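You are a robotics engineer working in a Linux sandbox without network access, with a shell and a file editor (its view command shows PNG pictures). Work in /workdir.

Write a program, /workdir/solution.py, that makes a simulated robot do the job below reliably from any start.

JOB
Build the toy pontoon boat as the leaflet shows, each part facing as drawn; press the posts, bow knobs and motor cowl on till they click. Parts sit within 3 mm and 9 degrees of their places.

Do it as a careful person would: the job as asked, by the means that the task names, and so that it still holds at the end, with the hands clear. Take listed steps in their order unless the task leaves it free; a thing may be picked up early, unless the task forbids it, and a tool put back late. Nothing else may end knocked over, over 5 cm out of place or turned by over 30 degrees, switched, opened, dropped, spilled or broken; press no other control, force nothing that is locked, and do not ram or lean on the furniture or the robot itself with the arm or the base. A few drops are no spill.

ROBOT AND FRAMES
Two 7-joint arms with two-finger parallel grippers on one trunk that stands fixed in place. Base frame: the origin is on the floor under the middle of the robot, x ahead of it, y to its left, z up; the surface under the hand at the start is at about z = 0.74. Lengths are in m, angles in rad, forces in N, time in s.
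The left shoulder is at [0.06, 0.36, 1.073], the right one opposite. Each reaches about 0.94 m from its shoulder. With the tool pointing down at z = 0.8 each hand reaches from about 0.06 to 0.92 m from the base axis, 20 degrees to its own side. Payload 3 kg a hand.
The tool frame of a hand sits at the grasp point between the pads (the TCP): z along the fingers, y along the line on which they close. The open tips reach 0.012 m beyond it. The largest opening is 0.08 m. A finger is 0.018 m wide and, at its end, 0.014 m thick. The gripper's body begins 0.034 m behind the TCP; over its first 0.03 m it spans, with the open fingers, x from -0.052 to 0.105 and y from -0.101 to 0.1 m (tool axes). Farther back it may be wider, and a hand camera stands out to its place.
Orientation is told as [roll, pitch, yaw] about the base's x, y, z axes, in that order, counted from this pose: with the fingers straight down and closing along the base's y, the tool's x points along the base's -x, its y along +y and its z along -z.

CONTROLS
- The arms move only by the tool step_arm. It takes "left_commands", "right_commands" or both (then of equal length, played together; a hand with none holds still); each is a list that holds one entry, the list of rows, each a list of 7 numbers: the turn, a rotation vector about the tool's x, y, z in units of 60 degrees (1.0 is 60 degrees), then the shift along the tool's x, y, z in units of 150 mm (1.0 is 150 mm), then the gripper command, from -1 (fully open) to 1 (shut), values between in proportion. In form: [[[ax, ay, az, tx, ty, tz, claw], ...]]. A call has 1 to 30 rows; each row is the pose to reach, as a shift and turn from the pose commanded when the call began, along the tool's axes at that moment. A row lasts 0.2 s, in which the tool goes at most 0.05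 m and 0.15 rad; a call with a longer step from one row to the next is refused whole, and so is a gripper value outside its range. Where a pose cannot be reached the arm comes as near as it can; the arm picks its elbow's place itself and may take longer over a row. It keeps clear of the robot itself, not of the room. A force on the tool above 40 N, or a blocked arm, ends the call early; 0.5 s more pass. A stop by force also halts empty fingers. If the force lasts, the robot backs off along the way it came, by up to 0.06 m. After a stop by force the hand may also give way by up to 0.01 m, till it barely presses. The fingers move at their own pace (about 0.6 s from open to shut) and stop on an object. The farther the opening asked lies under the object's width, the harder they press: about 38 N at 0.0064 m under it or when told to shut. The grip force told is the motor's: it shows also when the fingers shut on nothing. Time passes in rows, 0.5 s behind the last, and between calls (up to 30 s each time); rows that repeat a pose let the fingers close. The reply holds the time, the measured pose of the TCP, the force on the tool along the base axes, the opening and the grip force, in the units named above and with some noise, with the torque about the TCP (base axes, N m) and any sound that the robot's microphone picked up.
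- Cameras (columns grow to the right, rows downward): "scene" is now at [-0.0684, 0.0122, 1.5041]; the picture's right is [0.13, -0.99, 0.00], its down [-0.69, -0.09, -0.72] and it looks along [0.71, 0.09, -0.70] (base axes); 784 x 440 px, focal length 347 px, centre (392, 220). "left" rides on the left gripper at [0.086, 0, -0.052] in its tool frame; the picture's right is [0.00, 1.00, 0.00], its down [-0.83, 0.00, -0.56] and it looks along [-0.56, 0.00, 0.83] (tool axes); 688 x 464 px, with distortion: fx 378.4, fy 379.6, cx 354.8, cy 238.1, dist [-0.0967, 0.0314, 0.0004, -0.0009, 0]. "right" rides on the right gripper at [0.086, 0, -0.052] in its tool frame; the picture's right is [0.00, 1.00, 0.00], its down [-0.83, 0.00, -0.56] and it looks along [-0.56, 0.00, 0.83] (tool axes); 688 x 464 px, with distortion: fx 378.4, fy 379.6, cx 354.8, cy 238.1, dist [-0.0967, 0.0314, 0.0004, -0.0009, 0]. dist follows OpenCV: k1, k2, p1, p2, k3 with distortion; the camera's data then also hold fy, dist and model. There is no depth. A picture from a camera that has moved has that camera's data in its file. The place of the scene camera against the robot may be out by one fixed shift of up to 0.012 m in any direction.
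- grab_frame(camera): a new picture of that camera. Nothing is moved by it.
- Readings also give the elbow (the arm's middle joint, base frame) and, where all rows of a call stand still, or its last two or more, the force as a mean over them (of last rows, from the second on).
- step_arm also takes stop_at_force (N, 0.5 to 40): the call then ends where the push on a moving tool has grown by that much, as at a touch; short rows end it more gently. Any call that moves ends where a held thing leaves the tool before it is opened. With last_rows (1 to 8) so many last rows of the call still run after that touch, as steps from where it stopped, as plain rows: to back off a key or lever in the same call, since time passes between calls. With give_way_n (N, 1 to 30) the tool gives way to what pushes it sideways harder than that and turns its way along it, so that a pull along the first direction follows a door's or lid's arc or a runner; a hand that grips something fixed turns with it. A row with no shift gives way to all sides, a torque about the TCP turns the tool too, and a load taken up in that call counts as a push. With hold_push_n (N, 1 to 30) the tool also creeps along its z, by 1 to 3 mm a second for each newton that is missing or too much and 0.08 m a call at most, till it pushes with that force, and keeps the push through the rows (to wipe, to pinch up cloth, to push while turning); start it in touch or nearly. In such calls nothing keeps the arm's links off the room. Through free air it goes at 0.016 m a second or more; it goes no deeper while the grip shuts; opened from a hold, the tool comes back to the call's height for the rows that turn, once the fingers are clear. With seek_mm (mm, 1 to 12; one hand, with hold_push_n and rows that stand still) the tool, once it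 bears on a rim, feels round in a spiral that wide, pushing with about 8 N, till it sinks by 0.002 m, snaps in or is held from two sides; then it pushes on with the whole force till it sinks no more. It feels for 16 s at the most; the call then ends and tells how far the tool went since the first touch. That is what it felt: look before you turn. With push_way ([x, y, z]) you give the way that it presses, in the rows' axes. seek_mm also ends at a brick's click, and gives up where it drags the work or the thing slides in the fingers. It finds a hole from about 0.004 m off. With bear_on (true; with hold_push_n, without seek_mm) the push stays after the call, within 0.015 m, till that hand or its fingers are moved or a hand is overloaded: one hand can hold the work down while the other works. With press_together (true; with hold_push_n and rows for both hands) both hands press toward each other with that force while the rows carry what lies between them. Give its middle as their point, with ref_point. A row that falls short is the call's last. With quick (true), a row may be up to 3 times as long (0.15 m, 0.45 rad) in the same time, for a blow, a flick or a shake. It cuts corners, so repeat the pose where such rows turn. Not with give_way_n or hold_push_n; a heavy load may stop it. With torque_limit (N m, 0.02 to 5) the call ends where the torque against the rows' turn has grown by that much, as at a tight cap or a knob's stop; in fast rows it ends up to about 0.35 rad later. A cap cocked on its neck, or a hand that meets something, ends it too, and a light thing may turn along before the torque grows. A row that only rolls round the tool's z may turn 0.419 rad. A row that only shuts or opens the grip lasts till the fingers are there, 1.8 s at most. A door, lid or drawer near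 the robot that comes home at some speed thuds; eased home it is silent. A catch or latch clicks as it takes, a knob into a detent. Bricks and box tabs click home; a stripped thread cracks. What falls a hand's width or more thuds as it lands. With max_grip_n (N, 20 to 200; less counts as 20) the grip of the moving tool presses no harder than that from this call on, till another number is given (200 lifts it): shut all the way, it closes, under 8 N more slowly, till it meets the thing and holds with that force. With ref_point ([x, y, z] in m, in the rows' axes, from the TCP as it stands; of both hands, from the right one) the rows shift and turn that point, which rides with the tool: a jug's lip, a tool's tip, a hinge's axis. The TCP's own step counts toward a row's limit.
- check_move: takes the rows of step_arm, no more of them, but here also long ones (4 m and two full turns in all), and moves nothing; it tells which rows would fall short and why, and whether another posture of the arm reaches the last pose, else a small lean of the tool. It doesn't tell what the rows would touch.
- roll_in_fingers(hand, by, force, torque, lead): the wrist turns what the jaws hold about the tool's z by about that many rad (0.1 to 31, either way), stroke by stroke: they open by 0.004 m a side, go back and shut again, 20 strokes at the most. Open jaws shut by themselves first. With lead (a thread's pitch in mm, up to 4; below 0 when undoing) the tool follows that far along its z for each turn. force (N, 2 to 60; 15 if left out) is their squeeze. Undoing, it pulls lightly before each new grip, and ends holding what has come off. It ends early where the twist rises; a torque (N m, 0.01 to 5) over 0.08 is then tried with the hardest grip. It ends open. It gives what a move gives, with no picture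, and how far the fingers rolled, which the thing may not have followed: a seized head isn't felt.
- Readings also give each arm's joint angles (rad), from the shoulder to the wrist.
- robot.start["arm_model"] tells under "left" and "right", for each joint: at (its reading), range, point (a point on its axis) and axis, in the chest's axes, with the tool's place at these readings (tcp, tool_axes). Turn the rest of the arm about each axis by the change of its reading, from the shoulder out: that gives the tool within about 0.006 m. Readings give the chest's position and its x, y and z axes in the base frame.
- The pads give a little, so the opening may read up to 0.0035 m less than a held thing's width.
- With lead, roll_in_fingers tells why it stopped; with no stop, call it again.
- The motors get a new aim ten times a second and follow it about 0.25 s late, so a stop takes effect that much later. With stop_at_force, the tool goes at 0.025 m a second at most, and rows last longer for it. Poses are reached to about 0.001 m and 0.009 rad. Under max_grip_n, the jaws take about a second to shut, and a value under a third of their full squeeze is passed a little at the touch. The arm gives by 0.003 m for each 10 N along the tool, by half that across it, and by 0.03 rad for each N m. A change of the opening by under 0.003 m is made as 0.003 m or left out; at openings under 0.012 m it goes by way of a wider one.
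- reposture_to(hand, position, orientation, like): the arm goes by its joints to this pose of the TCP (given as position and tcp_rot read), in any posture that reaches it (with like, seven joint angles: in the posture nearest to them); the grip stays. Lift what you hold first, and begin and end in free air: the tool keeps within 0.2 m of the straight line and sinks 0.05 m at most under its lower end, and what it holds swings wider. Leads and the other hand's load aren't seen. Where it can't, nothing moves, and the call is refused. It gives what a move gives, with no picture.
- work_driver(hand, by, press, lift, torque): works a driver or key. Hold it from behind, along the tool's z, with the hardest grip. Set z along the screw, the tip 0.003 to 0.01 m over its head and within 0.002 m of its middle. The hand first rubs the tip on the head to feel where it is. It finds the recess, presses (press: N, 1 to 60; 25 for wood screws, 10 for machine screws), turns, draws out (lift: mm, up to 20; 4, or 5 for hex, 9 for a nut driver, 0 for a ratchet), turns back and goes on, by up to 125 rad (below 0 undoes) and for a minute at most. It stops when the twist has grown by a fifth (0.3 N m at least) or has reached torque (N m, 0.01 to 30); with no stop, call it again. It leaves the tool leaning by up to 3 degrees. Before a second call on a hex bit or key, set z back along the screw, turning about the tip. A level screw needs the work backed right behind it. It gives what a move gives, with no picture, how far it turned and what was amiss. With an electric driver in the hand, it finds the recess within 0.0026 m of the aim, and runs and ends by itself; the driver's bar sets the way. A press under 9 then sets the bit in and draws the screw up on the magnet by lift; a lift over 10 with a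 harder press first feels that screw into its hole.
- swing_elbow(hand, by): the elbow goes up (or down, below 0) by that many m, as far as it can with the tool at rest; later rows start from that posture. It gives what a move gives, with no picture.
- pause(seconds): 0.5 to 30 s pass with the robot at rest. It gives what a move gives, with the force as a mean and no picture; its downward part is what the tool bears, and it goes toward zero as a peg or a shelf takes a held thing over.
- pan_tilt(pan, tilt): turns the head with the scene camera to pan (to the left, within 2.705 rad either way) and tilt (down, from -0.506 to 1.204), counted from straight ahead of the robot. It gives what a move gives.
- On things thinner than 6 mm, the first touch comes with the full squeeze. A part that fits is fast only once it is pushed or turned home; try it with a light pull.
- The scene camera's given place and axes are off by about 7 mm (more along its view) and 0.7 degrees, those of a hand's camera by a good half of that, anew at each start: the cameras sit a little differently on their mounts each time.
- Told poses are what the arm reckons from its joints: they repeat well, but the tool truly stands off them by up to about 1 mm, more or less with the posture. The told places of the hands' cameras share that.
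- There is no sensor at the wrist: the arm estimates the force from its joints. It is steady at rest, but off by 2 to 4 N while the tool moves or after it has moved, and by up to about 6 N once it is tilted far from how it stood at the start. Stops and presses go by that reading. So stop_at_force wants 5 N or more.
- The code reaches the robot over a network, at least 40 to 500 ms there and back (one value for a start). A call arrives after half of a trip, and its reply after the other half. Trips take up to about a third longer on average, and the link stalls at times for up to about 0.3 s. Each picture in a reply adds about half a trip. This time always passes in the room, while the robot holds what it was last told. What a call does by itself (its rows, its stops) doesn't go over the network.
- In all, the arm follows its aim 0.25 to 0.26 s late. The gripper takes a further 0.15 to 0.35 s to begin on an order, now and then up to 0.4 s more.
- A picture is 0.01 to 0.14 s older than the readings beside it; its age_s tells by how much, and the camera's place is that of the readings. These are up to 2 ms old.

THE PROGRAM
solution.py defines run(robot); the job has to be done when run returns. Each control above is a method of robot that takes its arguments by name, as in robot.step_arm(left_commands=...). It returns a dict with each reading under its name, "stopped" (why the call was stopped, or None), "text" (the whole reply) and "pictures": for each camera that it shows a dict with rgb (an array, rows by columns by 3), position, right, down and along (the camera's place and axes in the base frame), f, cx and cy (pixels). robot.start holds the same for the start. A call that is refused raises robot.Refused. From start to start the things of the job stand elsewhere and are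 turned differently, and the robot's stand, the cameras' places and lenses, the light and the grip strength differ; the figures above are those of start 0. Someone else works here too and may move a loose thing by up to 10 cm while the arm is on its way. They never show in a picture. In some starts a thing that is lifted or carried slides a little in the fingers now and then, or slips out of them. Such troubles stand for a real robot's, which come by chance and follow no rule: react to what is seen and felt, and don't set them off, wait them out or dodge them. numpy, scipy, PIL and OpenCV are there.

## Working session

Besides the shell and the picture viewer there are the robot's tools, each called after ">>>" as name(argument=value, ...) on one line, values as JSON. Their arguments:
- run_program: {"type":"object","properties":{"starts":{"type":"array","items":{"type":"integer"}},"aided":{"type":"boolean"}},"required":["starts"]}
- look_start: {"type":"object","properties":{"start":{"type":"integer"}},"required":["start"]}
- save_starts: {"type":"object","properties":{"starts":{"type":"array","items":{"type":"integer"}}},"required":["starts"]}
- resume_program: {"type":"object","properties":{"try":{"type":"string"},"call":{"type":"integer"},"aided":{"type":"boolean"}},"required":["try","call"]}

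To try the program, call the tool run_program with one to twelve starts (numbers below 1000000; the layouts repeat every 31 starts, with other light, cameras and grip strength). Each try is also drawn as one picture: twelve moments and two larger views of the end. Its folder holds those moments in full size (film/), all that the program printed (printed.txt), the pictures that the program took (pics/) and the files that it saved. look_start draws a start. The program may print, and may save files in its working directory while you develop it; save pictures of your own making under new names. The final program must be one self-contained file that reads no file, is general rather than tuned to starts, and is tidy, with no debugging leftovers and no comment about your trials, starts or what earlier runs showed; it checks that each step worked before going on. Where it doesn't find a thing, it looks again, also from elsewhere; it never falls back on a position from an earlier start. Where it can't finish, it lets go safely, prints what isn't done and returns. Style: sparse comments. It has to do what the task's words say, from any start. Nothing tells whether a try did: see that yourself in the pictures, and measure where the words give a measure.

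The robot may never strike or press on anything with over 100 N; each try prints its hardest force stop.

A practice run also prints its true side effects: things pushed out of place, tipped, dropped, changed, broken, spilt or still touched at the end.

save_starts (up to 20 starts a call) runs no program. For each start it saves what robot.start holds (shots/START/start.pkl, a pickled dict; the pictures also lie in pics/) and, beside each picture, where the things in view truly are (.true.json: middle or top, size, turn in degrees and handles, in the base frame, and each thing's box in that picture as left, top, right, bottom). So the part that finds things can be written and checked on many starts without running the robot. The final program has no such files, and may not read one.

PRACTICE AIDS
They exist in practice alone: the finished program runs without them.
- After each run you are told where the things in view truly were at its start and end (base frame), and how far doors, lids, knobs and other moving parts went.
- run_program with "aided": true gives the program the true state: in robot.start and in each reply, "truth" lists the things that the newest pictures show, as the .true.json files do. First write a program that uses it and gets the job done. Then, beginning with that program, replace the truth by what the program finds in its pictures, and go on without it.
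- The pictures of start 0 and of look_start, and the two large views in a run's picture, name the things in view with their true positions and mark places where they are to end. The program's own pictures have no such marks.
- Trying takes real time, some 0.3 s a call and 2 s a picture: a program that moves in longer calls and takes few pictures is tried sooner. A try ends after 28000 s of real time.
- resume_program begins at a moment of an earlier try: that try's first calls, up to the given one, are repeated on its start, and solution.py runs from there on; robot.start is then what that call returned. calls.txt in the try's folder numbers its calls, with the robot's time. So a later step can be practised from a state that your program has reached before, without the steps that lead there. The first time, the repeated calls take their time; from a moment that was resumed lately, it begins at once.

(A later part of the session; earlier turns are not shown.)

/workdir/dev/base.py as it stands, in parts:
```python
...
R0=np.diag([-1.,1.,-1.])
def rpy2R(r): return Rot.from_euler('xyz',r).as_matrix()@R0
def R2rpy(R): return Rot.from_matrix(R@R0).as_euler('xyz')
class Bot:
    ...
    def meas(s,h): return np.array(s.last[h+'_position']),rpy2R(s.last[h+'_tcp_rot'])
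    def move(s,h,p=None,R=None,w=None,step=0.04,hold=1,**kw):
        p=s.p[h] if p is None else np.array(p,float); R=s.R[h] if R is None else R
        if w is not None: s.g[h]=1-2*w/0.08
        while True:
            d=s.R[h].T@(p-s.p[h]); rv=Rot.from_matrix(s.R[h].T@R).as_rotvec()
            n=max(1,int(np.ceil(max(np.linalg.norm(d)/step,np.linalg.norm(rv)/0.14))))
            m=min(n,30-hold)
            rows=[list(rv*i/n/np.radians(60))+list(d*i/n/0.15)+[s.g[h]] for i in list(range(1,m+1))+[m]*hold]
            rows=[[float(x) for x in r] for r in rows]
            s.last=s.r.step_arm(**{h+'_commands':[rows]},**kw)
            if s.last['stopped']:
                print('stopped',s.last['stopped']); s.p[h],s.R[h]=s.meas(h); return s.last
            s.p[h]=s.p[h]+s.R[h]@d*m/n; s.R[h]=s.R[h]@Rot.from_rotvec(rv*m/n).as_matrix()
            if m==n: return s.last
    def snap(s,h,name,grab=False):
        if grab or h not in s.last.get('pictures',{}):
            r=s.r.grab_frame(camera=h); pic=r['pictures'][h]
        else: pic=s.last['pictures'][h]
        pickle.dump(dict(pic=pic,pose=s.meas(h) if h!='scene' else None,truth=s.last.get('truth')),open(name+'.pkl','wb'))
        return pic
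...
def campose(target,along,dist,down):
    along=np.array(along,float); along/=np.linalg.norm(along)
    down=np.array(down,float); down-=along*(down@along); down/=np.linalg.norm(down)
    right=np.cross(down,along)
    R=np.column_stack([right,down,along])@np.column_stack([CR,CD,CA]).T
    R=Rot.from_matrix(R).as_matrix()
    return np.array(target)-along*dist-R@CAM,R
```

View /workdir/runs/003_start0/film.png

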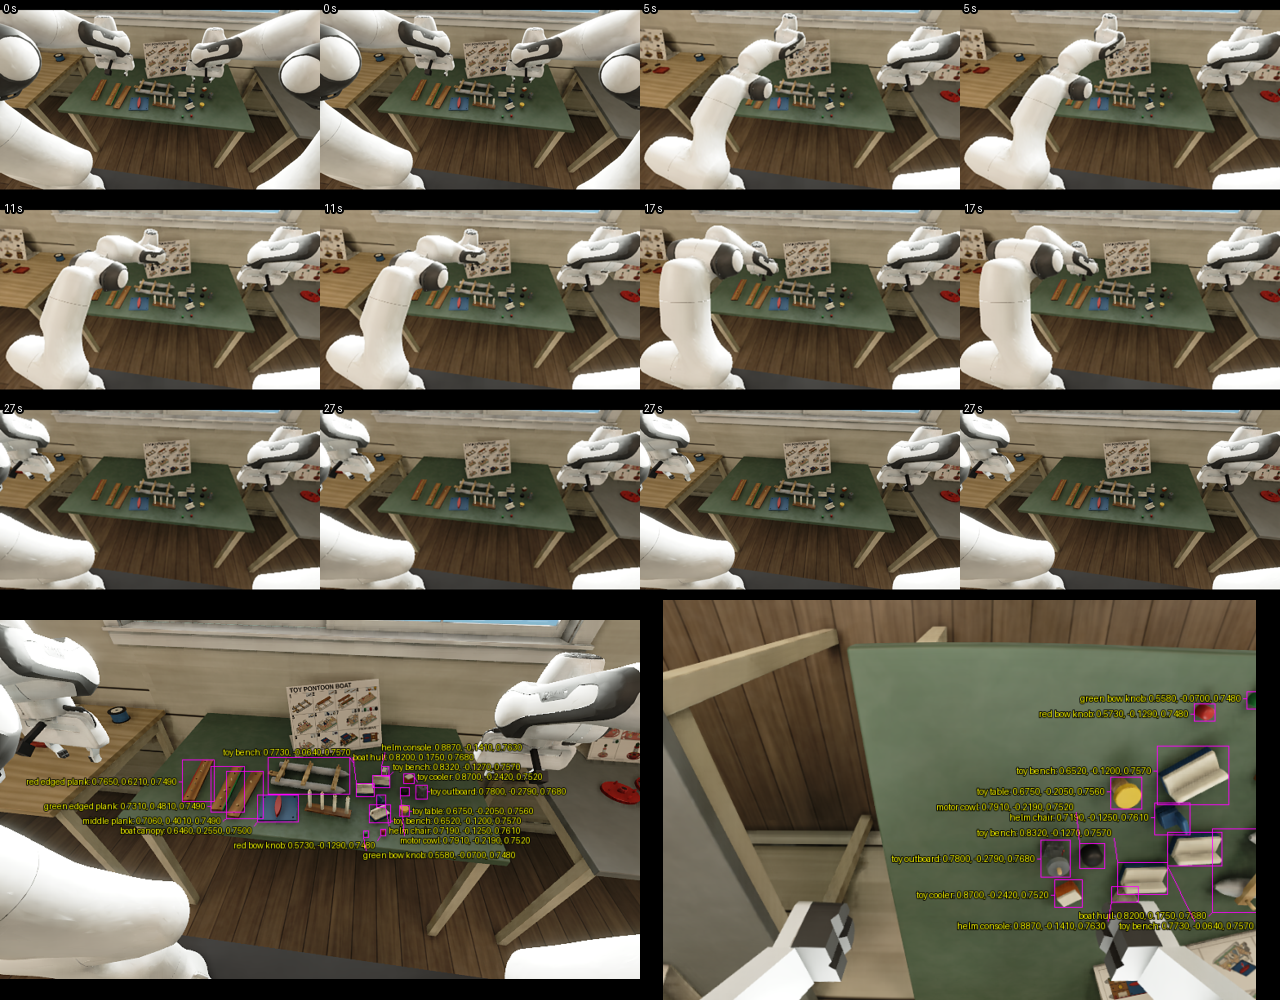

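```bash
cd /workdir; python3 -c "
import cv2,numpy as np
ims=[cv2.imread(f'runs/003_start0/pics/{n}_left.png')[::-1,::-1] for n in ('004','008','011','022')]
cv2.imwrite('tmp/m.png',np.vstack([np.hstack(ims[:2]),np.hstack(ims[2:])]))"
```

```text
(no output)
```

View /workdir/tmp/m.png

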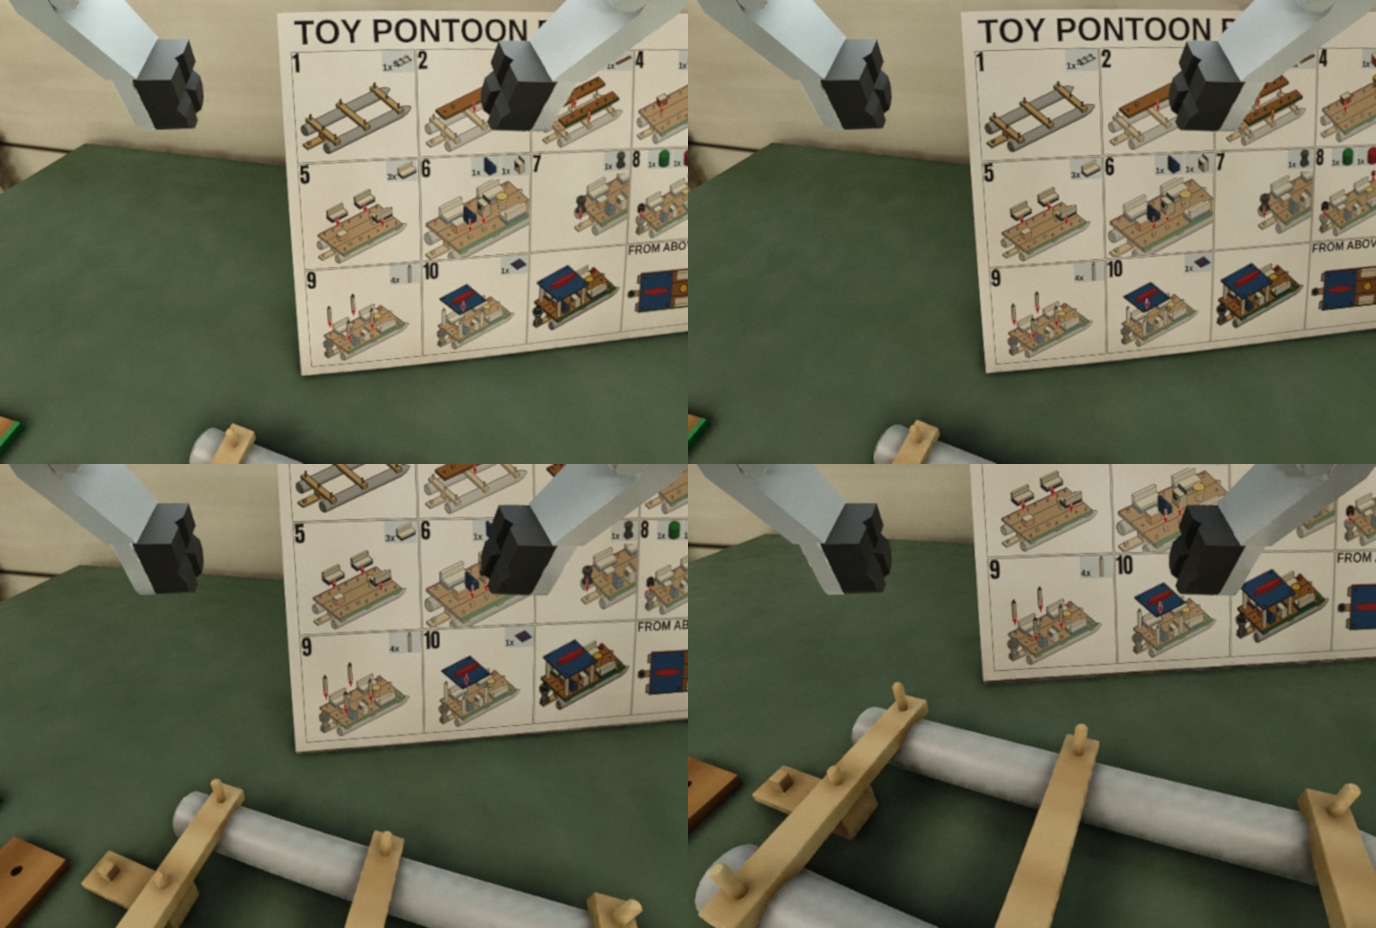

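>>> save_starts(starts=[31,40,62,71,32,33,34,35])

```text
shots/31: start.pkl, pics/000_scene.true.json, pics/000_right.true.json, pics/000_left.true.json
shots/40: start.pkl, pics/000_scene.true.json, pics/000_right.true.json, pics/000_left.true.json
shots/62: start.pkl, pics/000_scene.true.json, pics/000_right.true.json, pics/000_left.true.json
shots/71: start.pkl, pics/000_scene.true.json, pics/000_right.true.json, pics/000_left.true.json
shots/32: start.pkl, pics/000_scene.true.json, pics/000_right.true.json, pics/000_left.true.json
shots/33: start.pkl, pics/000_scene.true.json, pics/000_right.true.json, pics/000_left.true.json
shots/34: start.pkl, pics/000_scene.true.json, pics/000_right.true.json, pics/000_left.true.json
shots/35: start.pkl, pics/000_scene.true.json, pics/000_right.true.json, pics/000_left.true.json
```

```bash
cd /workdir; cat > tmp/a.py <<'E'
import json,glob,numpy as np
for s in [0,31,62,9,40,71,1,32,2,33,3,34,4,35]:
    t=json.load(open(f'shots/{s}/pics/000_scene.true.json'))
    print(s,[(x['name'][-8:],x['centre'],x['yaw']) for x in t['things'] if x['name'] in('boat hull','middle plank','boat canopy','helm console')], len(t['things']))
names={}
for f in glob.glob('shots/*/pics/*.true.json'):
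    for x in json.load(open(f))['things']:
        names.setdefault(x['name'],set()).add((*x['centre'],x['yaw'],*x['size']))
for n,v in names.items():
    v=np.array(list(v)); sh=np.array([0.06,-0.36]) if v[:,1].mean()<0.05 else np.array([0.06,0.36])
    r=np.linalg.norm(v[:,:2]-sh,axis=1)
    print(n,len(v),v.min(0),v.max(0),'reach',r.min().round(3),r.max().round(3))
E
python3 tmp/a.py
```

```text
0 [('oat hull', [0.82, 0.175, 0.768], -95.0), ('le plank', [0.706, 0.401, 0.749], -4.0), (' console', [0.887, -0.141, 0.763], -104.0), ('t canopy', [0.646, 0.255, 0.75], 8.0)] 16
31 [('oat hull', [0.82, 0.175, 0.768], -95.0), ('le plank', [0.706, 0.401, 0.749], -4.0), (' console', [0.887, -0.141, 0.763], -104.0), ('t canopy', [0.646, 0.255, 0.75], 8.0)] 16
62 [('oat hull', [0.82, 0.175, 0.768], -95.0), ('le plank', [0.706, 0.401, 0.749], -4.0), (' console', [0.887, -0.141, 0.763], -104.0), ('t canopy', [0.646, 0.255, 0.75], 8.0)] 16
9 [('oat hull', [0.817, 0.15, 0.768], -105.0), ('le plank', [0.702, 0.407, 0.749], 0.0), (' console', [0.938, -0.211, 0.763], -95.0), ('t canopy', [0.602, 0.29, 0.75], -4.0)] 16
40 [('oat hull', [0.817, 0.149, 0.768], -105.0), ('le plank', [0.702, 0.407, 0.749], 0.0), (' console', [0.938, -0.211, 0.763], -95.0), ('t canopy', [0.602, 0.29, 0.75], -4.0)] 16
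71 [('oat hull', [0.817, 0.15, 0.768], -105.0), ('le plank', [0.702, 0.407, 0.749], 0.0), (' console', [0.938, -0.211, 0.763], -95.0), ('t canopy', [0.602, 0.29, 0.75], -4.0)] 16
1 [('oat hull', [0.807, 0.159, 0.768], -78.0), ('le plank', [0.717, 0.39, 0.749], 0.0), (' console', [0.907, -0.211, 0.763], -85.0), ('t canopy', [0.606, 0.251, 0.75], -7.0)] 16
32 [('oat hull', [0.807, 0.159, 0.768], -78.0), ('le plank', [0.717, 0.39, 0.749], 0.0), (' console', [0.907, -0.211, 0.763], -85.0), ('t canopy', [0.606, 0.251, 0.75], -7.0)] 16
2 [('oat hull', [0.803, 0.179, 0.768], -86.0), ('le plank', [0.746, 0.408, 0.749], -5.0), (' console', [0.849, -0.106, 0.763], -78.0), ('t canopy', [0.626, 0.238, 0.75], 2.0)] 16
33 [('oat hull', [0.803, 0.179, 0.768], -86.0), ('le plank', [0.746, 0.408, 0.749], -5.0), (' console', [0.849, -0.106, 0.763], -78.0), ('t canopy', [0.626, 0.238, 0.75], 2.0)] 16
3 [('oat hull', [0.804, 0.188, 0.768], -95.0), ('le plank', [0.705, 0.405, 0.749], 0.0), (' console', [0.853, -0.194, 0.763], -92.0), ('t canopy', [0.614, 0.264, 0.75], -8.0)] 16
34 [('oat hull', [0.804, 0.188, 0.768], -95.0), ('le plank', [0.705, 0.405, 0.749], 0.0), (' console', [0.853, -0.194, 0.763], -92.0), ('t canopy', [0.614, 0.264, 0.75], -8.0)] 16
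4 [('oat hull', [0.784, 0.121, 0.768], -92.0), ('le plank', [0.67, 0.353, 0.749], 0.0), (' console', [0.824, -0.215, 0.763], -100.0), ('t canopy', [0.601, 0.218, 0.75], -5.0)] 16
35 [('oat hull', [0.784, 0.121, 0.768], -92.0), ('le plank', [0.67, 0.353, 0.749], 0.0), (' console', [0.824, -0.215, 0.763], -100.0), ('t canopy', [0.601, 0.218, 0.75], -5.0)] 16
boat hull 13 [ 7.74e-01  1.20e-01  7.68e-01 -1.05e+02  3.37e-01  1.40e-01  5.60e-02] [ 8.32e-01  1.88e-01  7.68e-01 -7.80e+01  3.37e-01  1.40e-01  5.60e-02] reach 0.742 0.796
middle plank 12 [ 0.67   0.353  0.749 -5.     0.26   0.049  0.018] [0.756 0.409 0.749 6.    0.26  0.049 0.018] reach 0.61 0.696
red edged plank 13 [ 6.67e-01  5.76e-01  7.49e-01 -2.40e+01  2.60e-01  4.90e-02  1.80e-02] [7.92e-01 6.25e-01 7.49e-01 2.80e+01 2.60e-01 4.90e-02 1.80e-02] reach 0.646 0.776
green edged plank 13 [ 0.658  0.47   0.749 -4.     0.26   0.049  0.018] [0.779 0.496 0.749 3.    0.26  0.049 0.018] reach 0.613 0.73
toy bench 36 [ 6.38e-01 -1.29e-01  7.57e-01 -1.14e+02  6.60e-02  3.40e-02  3.40e-02] [ 8.85e-01  2.40e-02  7.57e-01 -5.40e+01  6.60e-02  3.40e-02  3.40e-02] reach 0.626 0.87
helm console 12 [ 7.82e-01 -2.22e-01  7.63e-01 -1.17e+02  2.50e-02  3.20e-02  4.60e-02] [ 9.38e-01 -1.06e-01  7.63e-01 -7.20e+01  2.50e-02  3.20e-02  4.60e-02] reach 0.754 0.891
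helm chair 12 [ 6.48e-01 -2.35e-01  7.61e-01 -1.25e+02  2.40e-02  2.60e-02  4.20e-02] [ 8.43e-01 -1.25e-01  7.61e-01 -5.90e+01  2.40e-02  2.60e-02  4.20e-02] reach 0.629 0.795
toy table 13 [ 6.39e-01 -2.42e-01  7.56e-01 -1.26e+02  3.20e-02  3.20e-02  3.30e-02] [ 7.46e-01 -6.60e-02  7.56e-01 -6.70e+01  3.20e-02  3.20e-02  3.30e-02] reach 0.6 0.725
toy cooler 12 [ 8.02e-01 -3.13e-01  7.52e-01 -1.17e+02  3.30e-02  2.30e-02  2.50e-02] [ 9.19e-01 -1.84e-01  7.52e-01 -5.20e+01  3.30e-02  2.30e-02  2.50e-02] reach 0.758 0.866
toy outboard 12 [ 6.32e-01 -3.13e-01  7.68e-01 -1.07e+02  3.00e-02  3.00e-02  5.60e-02] [ 7.80e-01 -2.40e-01  7.68e-01 -6.30e+01  3.00e-02  3.00e-02  5.60e-02] reach 0.584 0.725
boat canopy 12 [  0.601   0.218   0.75  -11.      0.132   0.14    0.021] [0.646 0.29  0.75  8.    0.132 0.14  0.021] reach 0.547 0.595
motor cowl 12 [ 5.56e-01 -3.05e-01  7.52e-01 -1.22e+02  3.10e-02  3.10e-02  2.40e-02] [ 7.91e-01 -2.19e-01  7.52e-01 -5.60e+01  3.10e-02  3.10e-02  2.40e-02] reach 0.506 0.744
red bow knob 12 [ 5.46e-01 -2.06e-01  7.48e-01 -1.22e+02  1.50e-02  1.50e-02  1.70e-02] [ 7.17e-01 -1.60e-02  7.48e-01 -5.30e+01  1.50e-02  1.50e-02  1.70e-02] reach 0.54 0.686
green bow knob 13 [ 5.43e-01 -2.61e-01  7.48e-01 -1.22e+02  1.50e-02  1.50e-02  1.70e-02] [ 7.20e-01 -5.60e-02  7.48e-01 -6.70e+01  1.50e-02  1.50e-02  1.70e-02] reach 0.511 0.693
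```

```bash
cd /workdir; cat >> dev/base.py <<'E'
def lean(az,tilt,yaw):
    # tool turned by yaw, then leaned by tilt so that the fingers point toward azimuth az
    return Rot.from_rotvec(-tilt*np.array([-np.sin(az),np.cos(az),0])).as_matrix()@rpy2R([0,0,yaw])
E
python3 - <<'E'
import re
s=open('/workdir/dev/base.py').read()
s=s.replace("""            if m==n: return s.last
""","""            if np.linalg.norm(s.meas(h)[0]-s.p[h])>0.004:
                print('short',s.meas(h)[0]-s.p[h]); s.p[h],s.R[h]=s.meas(h); return s.last
            if m==n: return s.last
""")
open('/workdir/dev/base.py','w').write(s)
E
cat > dev/ex2.py <<'E'
def run(robot):
    np.set_printoptions(precision=4,suppress=True)
    b=Bot(robot)
    sh=np.array([0.06,-0.36,1.073])
    for tilt in (0,20,35,50,65):
        R=lean(0,np.radians(tilt),0)
        b.move('right',[0.75,-0.36,0.90],R)
        d=b.R['right'].T@np.array([0.25,0,0])
        r=robot.check_move(right_commands=[[[0,0,0,*map(float,d*i/25/0.15),-1] for i in range(1,26)]])
        print(tilt,{k:v for k,v in r.items()})
        b.move('right',[1.0,-0.36,0.90],R,step=0.01,hold=3)
        print(b.meas('right')[0],b.last['right_tcp_rot'],b.last['right_joint angles'],b.last['stopped'],b.last['right_ft_force'])
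        if tilt==0: print(b.last['text'])
    b.move('right',[0.55,-0.4,1.05],R0)
E
cat dev/base.py dev/ex2.py > solution.py
```

```text
(no output)
```

>>> run_program(starts=[0], aided=true)

```text
start 0: the program ran to its end; ended at 46 s after 16 calls; force stops 0; side effects: none; picture: runs/005_start0/film.png
truly, at the start (base frame, m): boat hull middle [0.82, 0.175, 0.768], turned -95.0 degrees; middle plank middle [0.706, 0.401, 0.749], turned -4.0 degrees; red edged plank middle [0.765, 0.621, 0.749], turned 7.0 degrees; green edged plank middle [0.731, 0.481, 0.749], turned 2.0 degrees; toy bench middle [0.652, -0.12, 0.757], turned -54.0 degrees; toy bench middle [0.773, -0.064, 0.757], turned -87.0 degrees; toy bench middle [0.832, -0.127, 0.757], turned -89.0 degrees; helm console middle [0.887, -0.141, 0.763], turned -104.0 degrees; helm chair middle [0.719, -0.125, 0.761], turned -59.0 degrees; toy table middle [0.675, -0.205, 0.756], turned -92.0 degrees; toy cooler middle [0.87, -0.242, 0.752], turned -52.0 degrees; toy outboard middle [0.78, -0.279, 0.768], turned -99.0 degrees; boat canopy middle [0.646, 0.255, 0.75], turned 8.0 degrees; motor cowl middle [0.791, -0.219, 0.752], turned -56.0 degrees; red bow knob middle [0.573, -0.129, 0.748], turned -122.0 degrees; green bow knob middle [0.558, -0.07, 0.748], turned -73.0 degrees
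truly, at the end (base frame, m): boat hull middle [0.82, 0.175, 0.768], turned -95.0 degrees; middle plank middle [0.706, 0.401, 0.749], turned -4.0 degrees; red edged plank middle [0.765, 0.621, 0.749], turned 7.0 degrees; green edged plank middle [0.731, 0.481, 0.749], turned 2.0 degrees; toy bench middle [0.652, -0.12, 0.757], turned -54.0 degrees; toy bench middle [0.773, -0.064, 0.757], turned -87.0 degrees; toy bench middle [0.832, -0.127, 0.757], turned -89.0 degrees; helm console middle [0.887, -0.141, 0.763], turned -104.0 degrees; helm chair middle [0.719, -0.125, 0.761], turned -59.0 degrees; toy table middle [0.675, -0.205, 0.756], turned -92.0 degrees; toy cooler middle [0.87, -0.242, 0.752], turned -52.0 degrees; toy outboard middle [0.78, -0.279, 0.768], turned -99.0 degrees; boat canopy middle [0.646, 0.255, 0.75], turned 8.0 degrees; motor cowl middle [0.791, -0.219, 0.752], turned -56.0 degrees; red bow knob middle [0.573, -0.129, 0.748], turned -122.0 degrees; green bow knob middle [0.558, -0.07, 0.748], turned -73.0 degrees
ches the last pose from here)', 'truth': [{'name': 'boat hull', 'centre': [0.82, 0.175, 0.768], 'size': [0.337, 0.14, 0.056], 'yaw': -95.0, 'tilt': 0, 'foot_top_z': [0.74, 0.796]}, {'name': 'middle plank', 'centre': [0.706, 0.401, 0.749], 'size': [0.26, 0.049, 0.018], 'yaw': -4.0, 'tilt': 0, 'foot_top_z': [0.74, 0.758]}, {'name': 'red edged plank', 'centre': [0.765, 0.621, 0.749], 'size': [0.26, 0.049, 0.018], 'yaw': 7.0, 'tilt': 0, 'foot_top_z': [0.74, 0.758]}, {'name': 'green edged plank', 'centre': [0.731, 0.481, 0.749], 'size': [0.26, 0.049, 0.018], 'yaw': 2.0, 'tilt': 0, 'foot_top_z': [0.74, 0.758]}, {'name': 'toy bench', 'centre': [0.652, -0.12, 0.757], 'size': [0.066, 0.034, 0.034], 'yaw': -54.0, 'tilt': 0, 'foot_top_z': [0.74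, 0.774]}, {'name': 'toy bench', 'centre': [0.773, -0.064, 0.757], 'size': [0.066, 0.034, 0.034], 'yaw': -87.0, 'tilt': 0, 'foot_top_z': [0.74, 0.774]}, {'name': 'toy bench', 'centre': [0.832, -0.127, 0.757], 'size': [0.066, 0.034, 0.034], 'yaw': -89.0, 'tilt': 0, 'foot_top_z': [0.74, 0.774]}, {'name': 'helm console', 'centre': [0.887, -0.141, 0.763], 'size': [0.025, 0.032, 0.046], 'yaw': -104.0, 'tilt': 0, 'foot_top_z': [0.74, 0.786]}, {'name': 'helm chair', 'centre': [0.719, -0.125, 0.761], 'size': [0.024, 0.026, 0.042], 'yaw': -59.0, 'tilt': 0, 'foot_top_z': [0.74, 0.782]}, {'name': 'toy table', 'centre': [0.675, -0.205, 0.756], 'size': [0.032, 0.032, 0.033], 'yaw': -92.0, 'tilt': 0, 'foot_top_z': [0.74, 0.773]}, {'name': 'toy cooler', 'centre': [0.87, -0.242, 0.752], 'size': [0.033, 0.023, 0.025], 'yaw': -52.0, 'tilt': 0, 'foot_top_z': [0.74, 0.765]}, {'name': 'toy outboard', 'centre': [0.78, -0.279, 0.768], 'size': [0.03, 0.03, 0.056], 'yaw': -99.0, 'tilt': 0, 'foot_top_z': [0.74, 0.796]}, {'name': 'boat canopy', 'centre': [0.646, 0.255, 0.75], 'size': [0.132, 0.14, 0.021], 'yaw': 8.0, 'tilt': 0, 'foot_top_z': [0.74, 0.761]}, {'name': 'motor cowl', 'centre': [0.791, -0.219, 0.752], 'size': [0.031, 0.031, 0.024], 'yaw': -56.0, 'tilt': 0, 'foot_top_z': [0.74, 0.764]}, {'name': 'red bow knob', 'centre': [0.573, -0.129, 0.748], 'size': [0.015, 0.015, 0.017], 'yaw': -122.0, 'tilt': 0, 'foot_top_z': [0.74, 0.757]}, {'name': 'green bow knob', 'centre': [0.558, -0.07, 0.748], 'size': [0.015, 0.015, 0.017], 'yaw': -73.0, 'tilt': 0, 'foot_top_z': [0.74, 0.757]}], 'pictures': {}}
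short [-0.0205  0.0003 -0.0013]
[ 0.9795 -0.3597  0.8987] [-0.016, -1.136, 0.017] [0.248, 1.707, -1.127, 0.363, 1.702, 0.176, -0.543] None [1.4, 0.1, -3.2]
```

```bash
cd /workdir; sed "s/'truth'.*//" runs/005_start0/printed.txt | cut -c1-1200
```

```text
0 {'stopped': None, 'text': 'right hand would fall short: row 12, 13, 14, 15, 16, 17, 18, 19, 20, 21, 22, 23, 24, 25 (row 12: the arm is stretched; short by 0.003 m and 0.0 rad; no clear posture reaches the last pose from here)', 'right hand would fall short': 'row 12, 13, 14, 15, 16, 17, 18, 19, 20, 21, 22, 23, 24, 25 (row 12: the arm is stretched; short by 0.003 m and 0.0 rad; no clear posture reaches the last pose from here)', 
short [-0.1336  0.0001 -0.0008]
[ 0.8664 -0.3599  0.8992] [0.0, 0.0, 0.0] [0.003, 1.25, -0.012, 0.503, 0.01, 1.389, -0.002] None [-2.0, -1.3, -1.2]
time: 6.1
left_position: [0.5693, 0.3288, 1.0584]
left_tcp_rot: [0.0, -0.002, -0.002]
left_ft_force: [1.1, 0.5, 0.7]
left_wrist_torque: [-0.12, 0.19, 0.15]
left_width: 0.08
left_grasp_force: 0.0
left_joint angles: [0.0, -0.098, 0.059, 2.218, 0.007, 1.019, 0.054]
left_elbow: [0.1109, 0.355, 1.396]
right_position: [0.8664, -0.3599, 0.8992]
right_tcp_rot: [0.0, 0.0, 0.0]
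right_ft_force: [-2.0, -1.3, -1.2]
right_wrist_torque: [0.06, -0.22, 0.24]
right_width: 0.08
right_grasp_force: 0.0
right_joint angles: [0.003, 1.25, -0.012, 0.503, 0.01, 1.389, -0.002]
right_elbow: [0.386, -0.36, 1.095]
right hand out of reach, approached as far as the arm can: row 12 (row 12: the arm is stretched; short by 0.003 m and 0.0 rad)
right joints allow a turn about the tool's z of: [2.094, -3.665]
chest position: [0.0001, -0.0001, 1.0729]
chest axes: [[1.0, 0.0, -0.0001], [0.0, 1.0, 0.0], [0.0001, 0.0, 1.0]]
head pan, tilt: [0.126, 0.771]
20 {'stopped': None, 'text': 'right hand would fall short: row 19, 20, 21, 22, 23, 24, 25 (row 19: the arm is stretched; short by 0.008 m and 0.0 rad; no clear posture reaches the last pose from here)', 'right hand would fall short': 'row 19, 20, 21, 22, 23, 24, 25 (row 19: the arm is stretched; short by 0.008 m and 0.0 rad; no clear posture reaches the last pose from here)', 
short [-0.0674 -0.0001  0.0005]
[ 0.9326 -0.3601  0.9005] [0.002, -0.349, -0.002] [0.0, 1.354, -0.003, 0.415, 0.003, 1.023, 0.0] None [-1.2, -0.9, -0.1]
35 {'stopped': None, 'text': 'right hand would fall short: row 23, 24, 25 (row 23: the arm is stretched; short by 0.011 m and 0.0 rad; no clear posture reaches the last pose from here)', 'right hand would fall short': 'row 23, 24, 25 (row 23: the arm is stretched; short by 0.011 m and 0.0 rad; no clear posture reaches the last pose from here)', 
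short [-0.0318  0.0007  0.0002]
[ 0.9682 -0.3593  0.9002] [0.0, -0.613, -0.003] [0.003, 1.405, -0.01, 0.442, 0.01, 0.684, 0.002] None [-0.3, -0.7, -0.6]
50 {'stopped': None, 'text': 'right hand would fall short: row 24, 25 (row 24: the arm is stretched; short by 0.004 m and 0.0 rad; no clear posture reaches the last pose from here)', 'right hand would fall short': 'row 24, 25 (row 24: the arm is stretched; short by 0.004 m and 0.0 rad; no clear posture reaches the last pose from here)', 
short [-0.014  -0.0007  0.0009]
[ 0.986  -0.3607  0.9009] [0.003, -0.867, 0.0] [-0.002, 1.433, 0.005, 0.522, 0.002, 0.319, -0.007] None [-0.2, -0.3, -0.8]
65 {'stopped': None, 'text': 'right hand would fall short: row 24, 25 (row 24: joint 2 at its end (1 is at the shoulder); short by 0.01 m and 0.0 rad; no clear posture reaches the last pose from here)', 'right hand would fall short': 'row 24, 25 (row 24: joint 2 at its end (1 is at the shoulder); short by 0.01 m and 0.0 rad; no clear posture reaches the last pose from here)', 
short [-0.0205  0.0003 -0.0013]
[ 0.9795 -0.3597  0.8987] [-0.016, -1.136, 0.017] [0.248, 1.707, -1.127, 0.363, 1.702, 0.176, -0.543] None [1.4, 0.1, -3.2]
```

```bash
cd /workdir; cat > tmp/geo.py <<'E'
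import pickle, numpy as np, cv2, json, sys
def f(s,pts):
    c=pickle.load(open(f'shots/{s}/start.pkl','rb'))['pictures']['scene']
    out=[]
    for u,v in pts:
        r=c['along']+c['right']*(u-c['cx'])/c['f']+c['down']*(v-c['cy'])/c['f']
        out.append((c['position']+r*(0.74-c['position'][2])/r[2]).round(3))
    print(s,out,np.linalg.norm(out[0]-out[1]))
f(4,[(382,192),(497,191)]); f(7,[(352,168),(468,183)]); f(10,[(390,173),(490,173)])
f(1,[(639-450+170,112+60),(733-450+170,115+60)]); f(2,[(1088-900+170,117+60),(1192-900+170,119+60)])
f(3,[(227+170,388-260+60),(326+170,401-260+60)]); f(5,[(1114-900+170,366-260+60),(1215-900+170,384-260+60)])
f(6,[(208+170,640-520+60),(300+170,650-520+60)]); f(8,[(1084-900+170,628-520+60),(1166-900+170,645-520+60)])
f(9,[(195+170,886-780+60),(287+170,886-780+60)]); f(11,[(1117-900+170,880-780+60),(1209-900+170,907-780+60)])
E
python3 tmp/geo.py
```

```text
4 [array([0.841, 0.117, 0.74 ]), array([ 0.879, -0.283,  0.74 ])] 0.40180094574303826
7 [array([0.974, 0.235, 0.74 ]), array([ 0.919, -0.175,  0.74 ])] 0.41367257583746103
10 [array([0.961, 0.182, 0.74 ]), array([ 1.022, -0.213,  0.74 ])] 0.3996823738920695
1 [array([0.962, 0.336, 0.74 ]), array([ 1.007, -0.101,  0.74 ])] 0.43931082390489773
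2 [array([0.95 , 0.235, 0.74 ]), array([ 0.973, -0.186,  0.74 ])] 0.42162779794505956
3 [array([0.948, 0.114, 0.74 ]), array([ 0.908, -0.316,  0.74 ])] 0.43185645763378366
5 [array([1.013, 0.116, 0.74 ]), array([ 0.916, -0.306,  0.74 ])] 0.4330046189130088
6 [array([0.995, 0.174, 0.74 ]), array([ 0.956, -0.255,  0.74 ])] 0.4307690796703032
8 [array([1.083, 0.344, 0.74 ]), array([ 0.989, -0.068,  0.74 ])] 0.4225872690936157
9 [array([1.042, 0.348, 0.74 ]), array([ 1.119, -0.077,  0.74 ])] 0.43191897388283373
11 [array([1.027, 0.296, 0.74 ]), array([ 0.926, -0.102,  0.74 ])] 0.41061539182061835
```

```bash
cd /workdir; cat > tmp/show.py <<'E'
import pickle, numpy as np, cv2, sys
rows=[]
for s in sys.argv[1:]:
    P=pickle.load(open(f'shots/{s}/start.pkl','rb'))['pictures']
    sc=cv2.resize(P['scene']['rgb'][70:300,230:574],(688,464),interpolation=cv2.INTER_CUBIC)
    rows.append(np.hstack([sc,P['left']['rgb'][::-1,::-1],P['right']['rgb'][::-1,::-1]]))
cv2.imwrite('tmp/m.png',np.vstack(rows)[:,:,::-1])
E
python3 tmp/show.py 4 3 7
```

```text
(no output)
```

View /workdir/tmp/m.png

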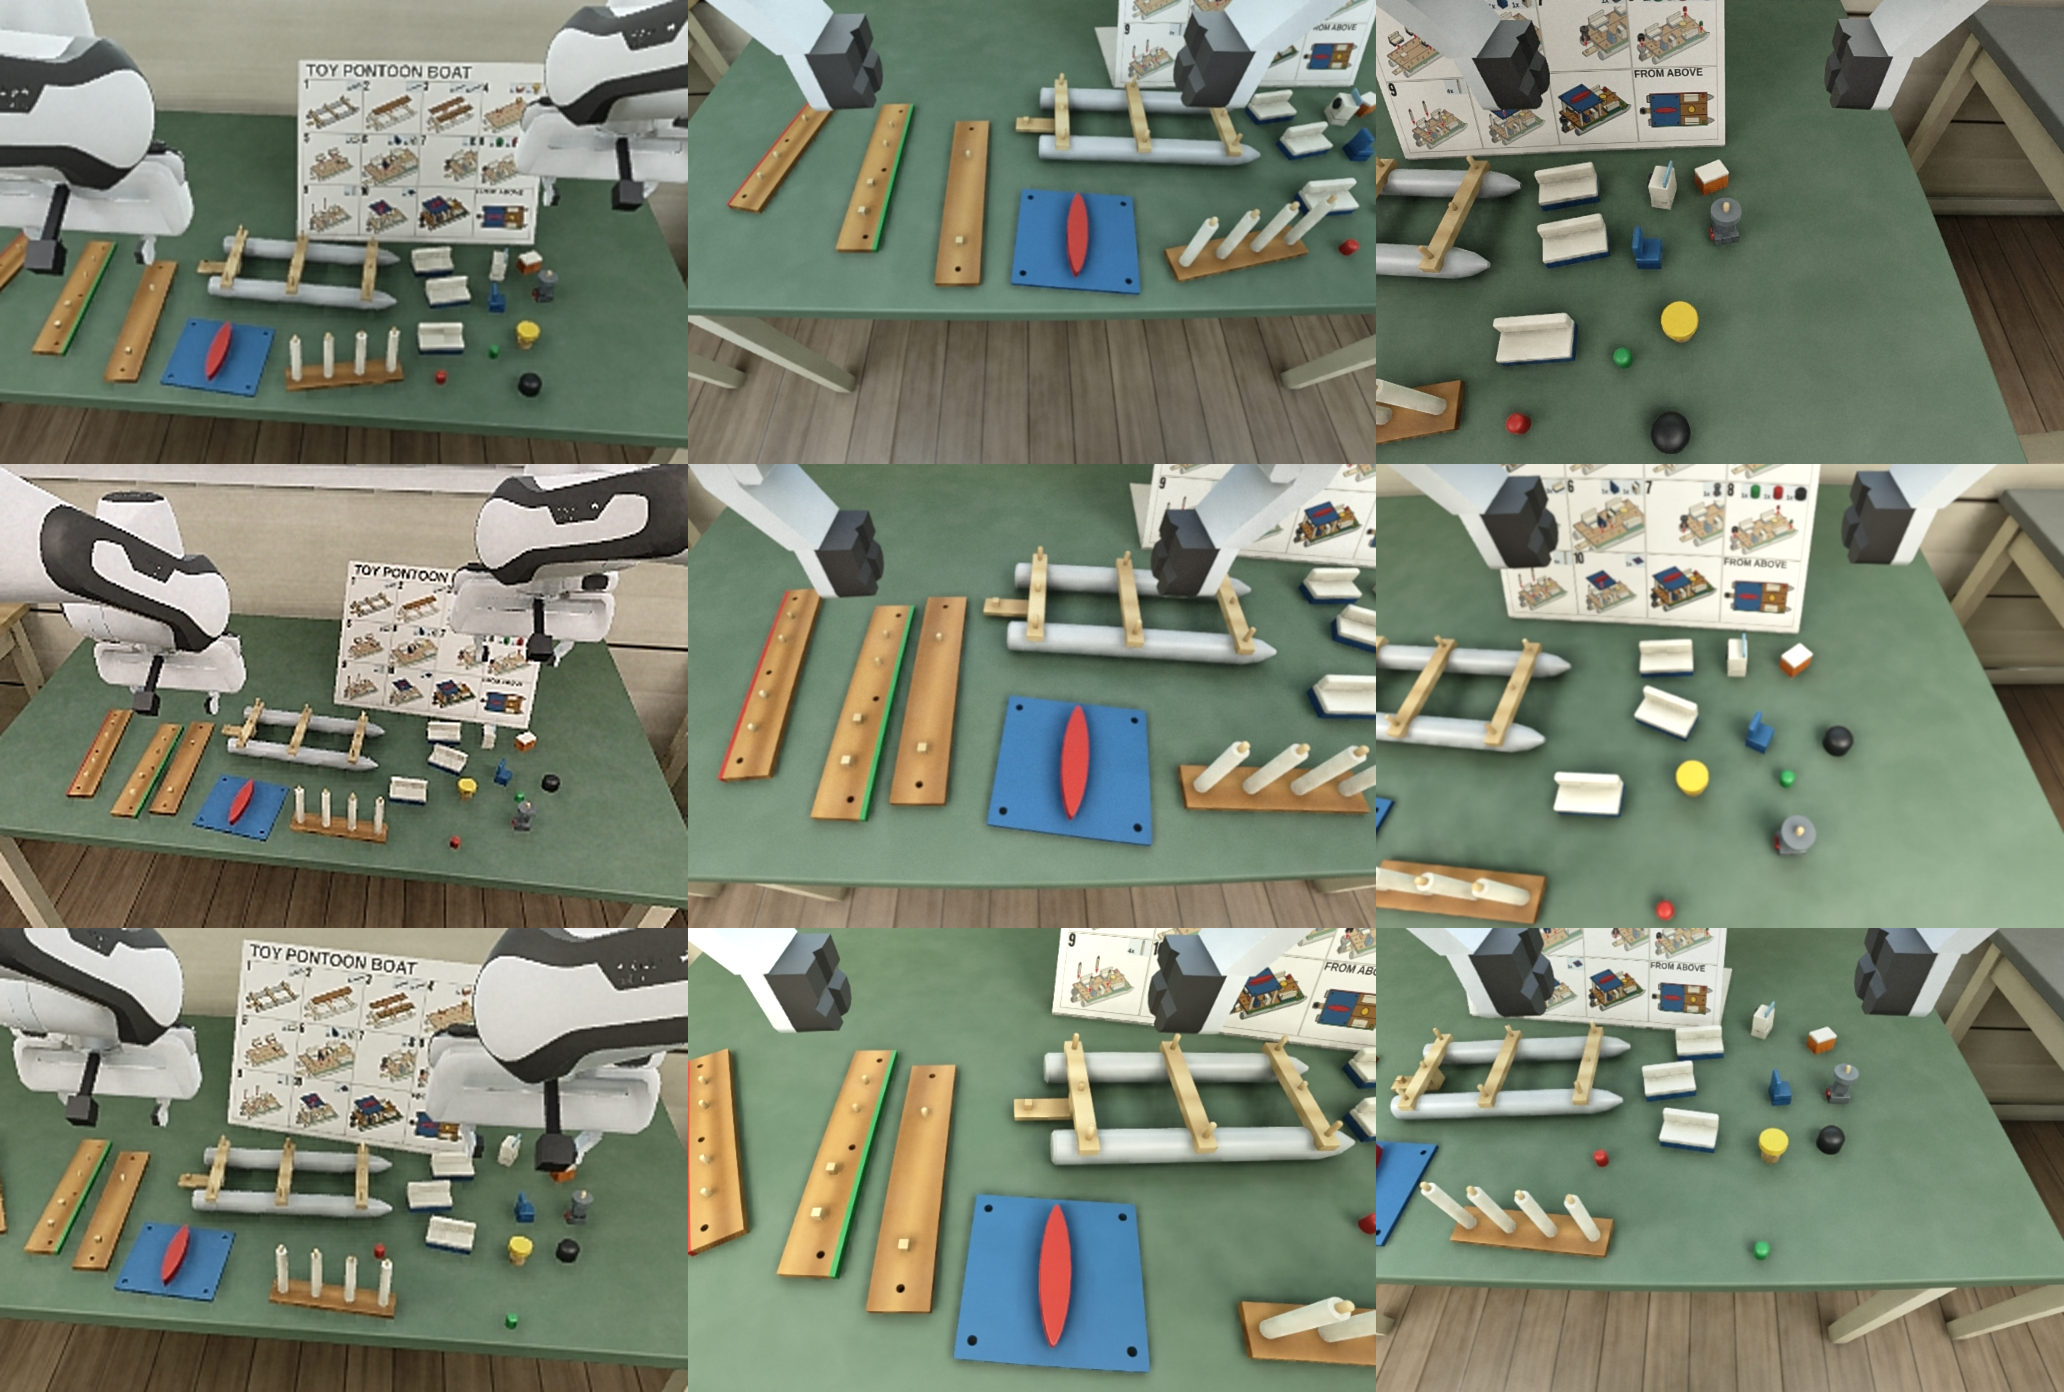

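```bash
cd /workdir; cat >> dev/base.py <<'E'
SH={'left':np.array([0.06,0.36,1.073]),'right':np.array([0.06,-0.36,1.073])}
def margin(h,p,R):
    z=R[:,2]; q=p-0.207*z-SH[h]; a=q@z; r=np.linalg.norm(q-a*z)
    return 0.719-np.hypot(a,r-0.088)
def Kof(c): return np.array([[c['f'],0,c['cx']],[0,c.get('fy',c['f']),c['cy']],[0,0,1.]])
def rays(c,uv):
    n=cv2.undistortPointsIter(np.array(uv,float).reshape(-1,1,2),Kof(c),np.array(c.get('dist',np.zeros(5))),None,None,(3,30,1e-9)).reshape(-1,2)
    return c['along']+n[:,:1]*c['right']+n[:,1:]*c['down']
def onz(c,uv,z):
    r=rays(c,uv); return c['position']+r*((z-c['position'][2])/r[:,2])[:,None]
E
python3 - <<'E'
exec(open('/workdir/dev/base.py').read())
c=pickle.load(open('/workdir/shots/4/start.pkl','rb'))['pictures']['right']
print(onz(c,[(687-31,463-157),(687-348,463-143)],0.74), c['position'])
import json
for t in json.load(open('/workdir/shots/4/pics/000_scene.true.json'))['things']: print(t['name'],t['centre'],t['yaw'])
E
cat > dev/ex3.py <<'E'
def run(robot):
    np.set_printoptions(precision=4,suppress=True)
    b=Bot(robot); h='right'
    BL=np.array([0.856,0.113,0.74]); BR=np.array([0.884,-0.285,0.74]); e=(BR-BL)/np.linalg.norm(BR-BL); n=np.array([-e[1],e[0],0])
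    a=np.radians(20); up=np.sin(a)*n+np.array([0,0,np.cos(a)])
    b.move('left',[0.5,0.55,1.05])
    k=0
    for v in (0.225,0.14,0.055):
        for u in ((0.05,0.15,0.25,0.35) if k%2 else (0.35,0.25,0.15,0.05)):
            T=BL+e*u+up*(v+0.015)
            for dist in np.arange(0.145,0.3,0.005):
                al=np.cos(np.radians(25))*n-np.array([0,0,np.sin(np.radians(25))])
                az=np.arctan2(*(T-SH[h])[1::-1])*0.7
                al=np.array([np.cos(az)*0.9,np.sin(az)*0.9,-0.42 if v>0.1 else -0.6])
                p,R=campose(T,al,dist,[0,0,1])
                if margin(h,p,R)>0.005: break
            print(dist,p,R2rpy(R))
            b.move(h,p,R,hold=2,step=0.03)
            b.snap(h,f'leaf_{k}_{int(u*10)}')
        k+=1
    b.move(h,[0.55,-0.3,1.05],R0)
E
cat dev/base.py dev/ex3.py > solution.py
```

```text
[[ 0.89099124  0.14022735  0.74      ]
 [ 0.90993494 -0.28090396  0.74      ]] [ 0.5507 -0.2608  1.0829]
boat hull [0.784, 0.121, 0.768] -92.0
middle plank [0.67, 0.353, 0.749] 0.0
red edged plank [0.772, 0.619, 0.749] -12.0
green edged plank [0.712, 0.475, 0.749] 0.0
toy bench [0.649, -0.113, 0.757] -84.0
toy bench [0.753, -0.129, 0.757] -77.0
toy bench [0.826, -0.106, 0.757] -78.0
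helm console [0.824, -0.215, 0.763] -100.0
helm chair [0.743, -0.207, 0.761] -90.0
toy table [0.665, -0.242, 0.756] -108.0
toy cooler [0.843, -0.271, 0.752] -62.0
toy outboard [0.771, -0.284, 0.768] -78.0
boat canopy [0.601, 0.218, 0.75] -5.0
motor cowl [0.578, -0.238, 0.752] -122.0
red bow knob [0.582, -0.111, 0.748] -79.0
green bow knob [0.637, -0.192, 0.748] -111.0
```

```bash
cd /workdir; sed -i 's/BL=np.array(\[0.856,0.113,0.74\]); BR=np.array(\[0.884,-0.285,0.74\])/BL=np.array([0.885,0.135,0.74]); BR=np.array([0.905,-0.281,0.74])/; s/np.arange(0.145/np.arange(0.15/' dev/ex3.py; cat dev/base.py dev/ex3.py > solution.py
```

```text
(no output)
```

>>> run_program(starts=[4], aided=true)

```text
start 4: the program ran to its end; ended at 37 s after 26 calls; force stops 0; side effects: none; picture: runs/006_start4/film.png
truly, at the start (base frame, m): boat hull middle [0.784, 0.121, 0.768], turned -92.0 degrees; middle plank middle [0.67, 0.353, 0.749], turned 0.0 degrees; red edged plank middle [0.772, 0.619, 0.749], turned -12.0 degrees; green edged plank middle [0.712, 0.475, 0.749], turned 0.0 degrees; toy bench middle [0.649, -0.113, 0.757], turned -84.0 degrees; toy bench middle [0.753, -0.129, 0.757], turned -77.0 degrees; toy bench middle [0.826, -0.106, 0.757], turned -78.0 degrees; helm console middle [0.824, -0.215, 0.763], turned -100.0 degrees; helm chair middle [0.743, -0.207, 0.761], turned -90.0 degrees; toy table middle [0.665, -0.242, 0.756], turned -108.0 degrees; toy cooler middle [0.843, -0.271, 0.752], turned -62.0 degrees; toy outboard middle [0.771, -0.284, 0.768], turned -78.0 degrees; boat canopy middle [0.601, 0.218, 0.75], turned -5.0 degrees; motor cowl middle [0.578, -0.238, 0.752], turned -122.0 degrees; red bow knob middle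 [0.582, -0.111, 0.748], turned -79.0 degrees; green bow knob middle [0.637, -0.192, 0.748], turned -111.0 degrees
truly, at the end (base frame, m): boat hull middle [0.784, 0.121, 0.768], turned -92.0 degrees; middle plank middle [0.67, 0.353, 0.749], turned 0.0 degrees; red edged plank middle [0.772, 0.619, 0.749], turned -12.0 degrees; green edged plank middle [0.712, 0.475, 0.749], turned 0.0 degrees; toy bench middle [0.649, -0.113, 0.757], turned -84.0 degrees; toy bench middle [0.753, -0.129, 0.757], turned -77.0 degrees; toy bench middle [0.826, -0.106, 0.757], turned -78.0 degrees; helm console middle [0.824, -0.215, 0.763], turned -100.0 degrees; helm chair middle [0.743, -0.207, 0.761], turned -90.0 degrees; toy table middle [0.665, -0.242, 0.756], turned -108.0 degrees; toy cooler middle [0.843, -0.271, 0.752], turned -62.0 degrees; toy outboard middle [0.771, -0.284, 0.768], turned -78.0 degrees; boat canopy middle [0.601, 0.218, 0.75], turned -5.0 degrees; motor cowl middle [0.578, -0.238, 0.752], turned -122.0 degrees; red bow knob middle [0.582, -0.111, 0.748], turned -79.0 degrees; green bow knob middle [0.637, -0.192, 0.748], turned -111.0 degrees
0.165 [ 0.9351 -0.2161  1.0347] [ 0.     -0.538   0.1122]
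0.18500000000000003 [ 0.913  -0.1231  1.0432] [-0.     -0.538   0.1854]
0.21500000000000005 [ 0.8829 -0.0347  1.0559] [-0.     -0.538   0.2554]
0.2600000000000001 [0.8412 0.0464 1.0749] [ 0.    -0.538  0.321]
0.22000000000000006 [0.8468 0.0556 0.9781] [ 0.     -0.538   0.3293]
0.17500000000000002 [ 0.8891 -0.0273  0.9591] [-0.    -0.538  0.262]
0.15 [ 0.9152 -0.1189  0.9485] [-0.     -0.538   0.1901]
0.15 [ 0.9196 -0.2161  0.9485] [ 0.     -0.538   0.1147]
0.15 [ 0.9003 -0.2164  0.8732] [ 0.     -0.3866  0.1174]
0.15 [ 0.8959 -0.1185  0.8732] [-0.     -0.3866  0.1952]
0.18500000000000003 [ 0.8634 -0.0282  0.8927] [-0.     -0.3866  0.2691]
0.23000000000000007 [0.8244 0.0557 0.9176] [ 0.     -0.3866  0.3379]
```

```bash
cd /workdir; cat > tmp/mk.py <<'E'
import sys,pickle,cv2,numpy as np
# mk.py cols scale files...
cols=int(sys.argv[1]); sc=float(sys.argv[2]); ims=[]
for f in sys.argv[3:]:
    im=pickle.load(open(f,'rb'))['pic']['rgb'][::-1,::-1,::-1] if f.endswith('pkl') else cv2.imread(f)[::-1,::-1]
    im=cv2.resize(im,None,fx=sc,fy=sc,interpolation=cv2.INTER_CUBIC if sc>=1 else cv2.INTER_AREA)
    cv2.putText(im,f.split('/')[-1][:-4],(5,im.shape[0]-8),0,0.6,(0,255,255),2); ims.append(im)
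while len(ims)%cols: ims.append(ims[0]*0)
cv2.imwrite('tmp/m.png',np.vstack([np.hstack(ims[i:i+cols]) for i in range(0,len(ims),cols)]))
E
python3 - <<'E'
exec(open('/workdir/dev/base.py').read())
ims=[]
for k,u in [(0,0),(0,1),(0,2),(0,3),(1,0),(1,1),(1,2),(1,3),(2,0),(2,1),(2,2),(2,3)]:
    im=pickle.load(open(f'/workdir/runs/006_start4/leaf_{k}_{u}.pkl','rb'))['pic']['rgb'][::-1,::-1,::-1]
    ims.append(im[70:400,130:540])
cv2.imwrite('/workdir/tmp/m.png',np.vstack([np.hstack(ims[i:i+4]) for i in (0,4,8)]))
E
```

```text
(no output)
```

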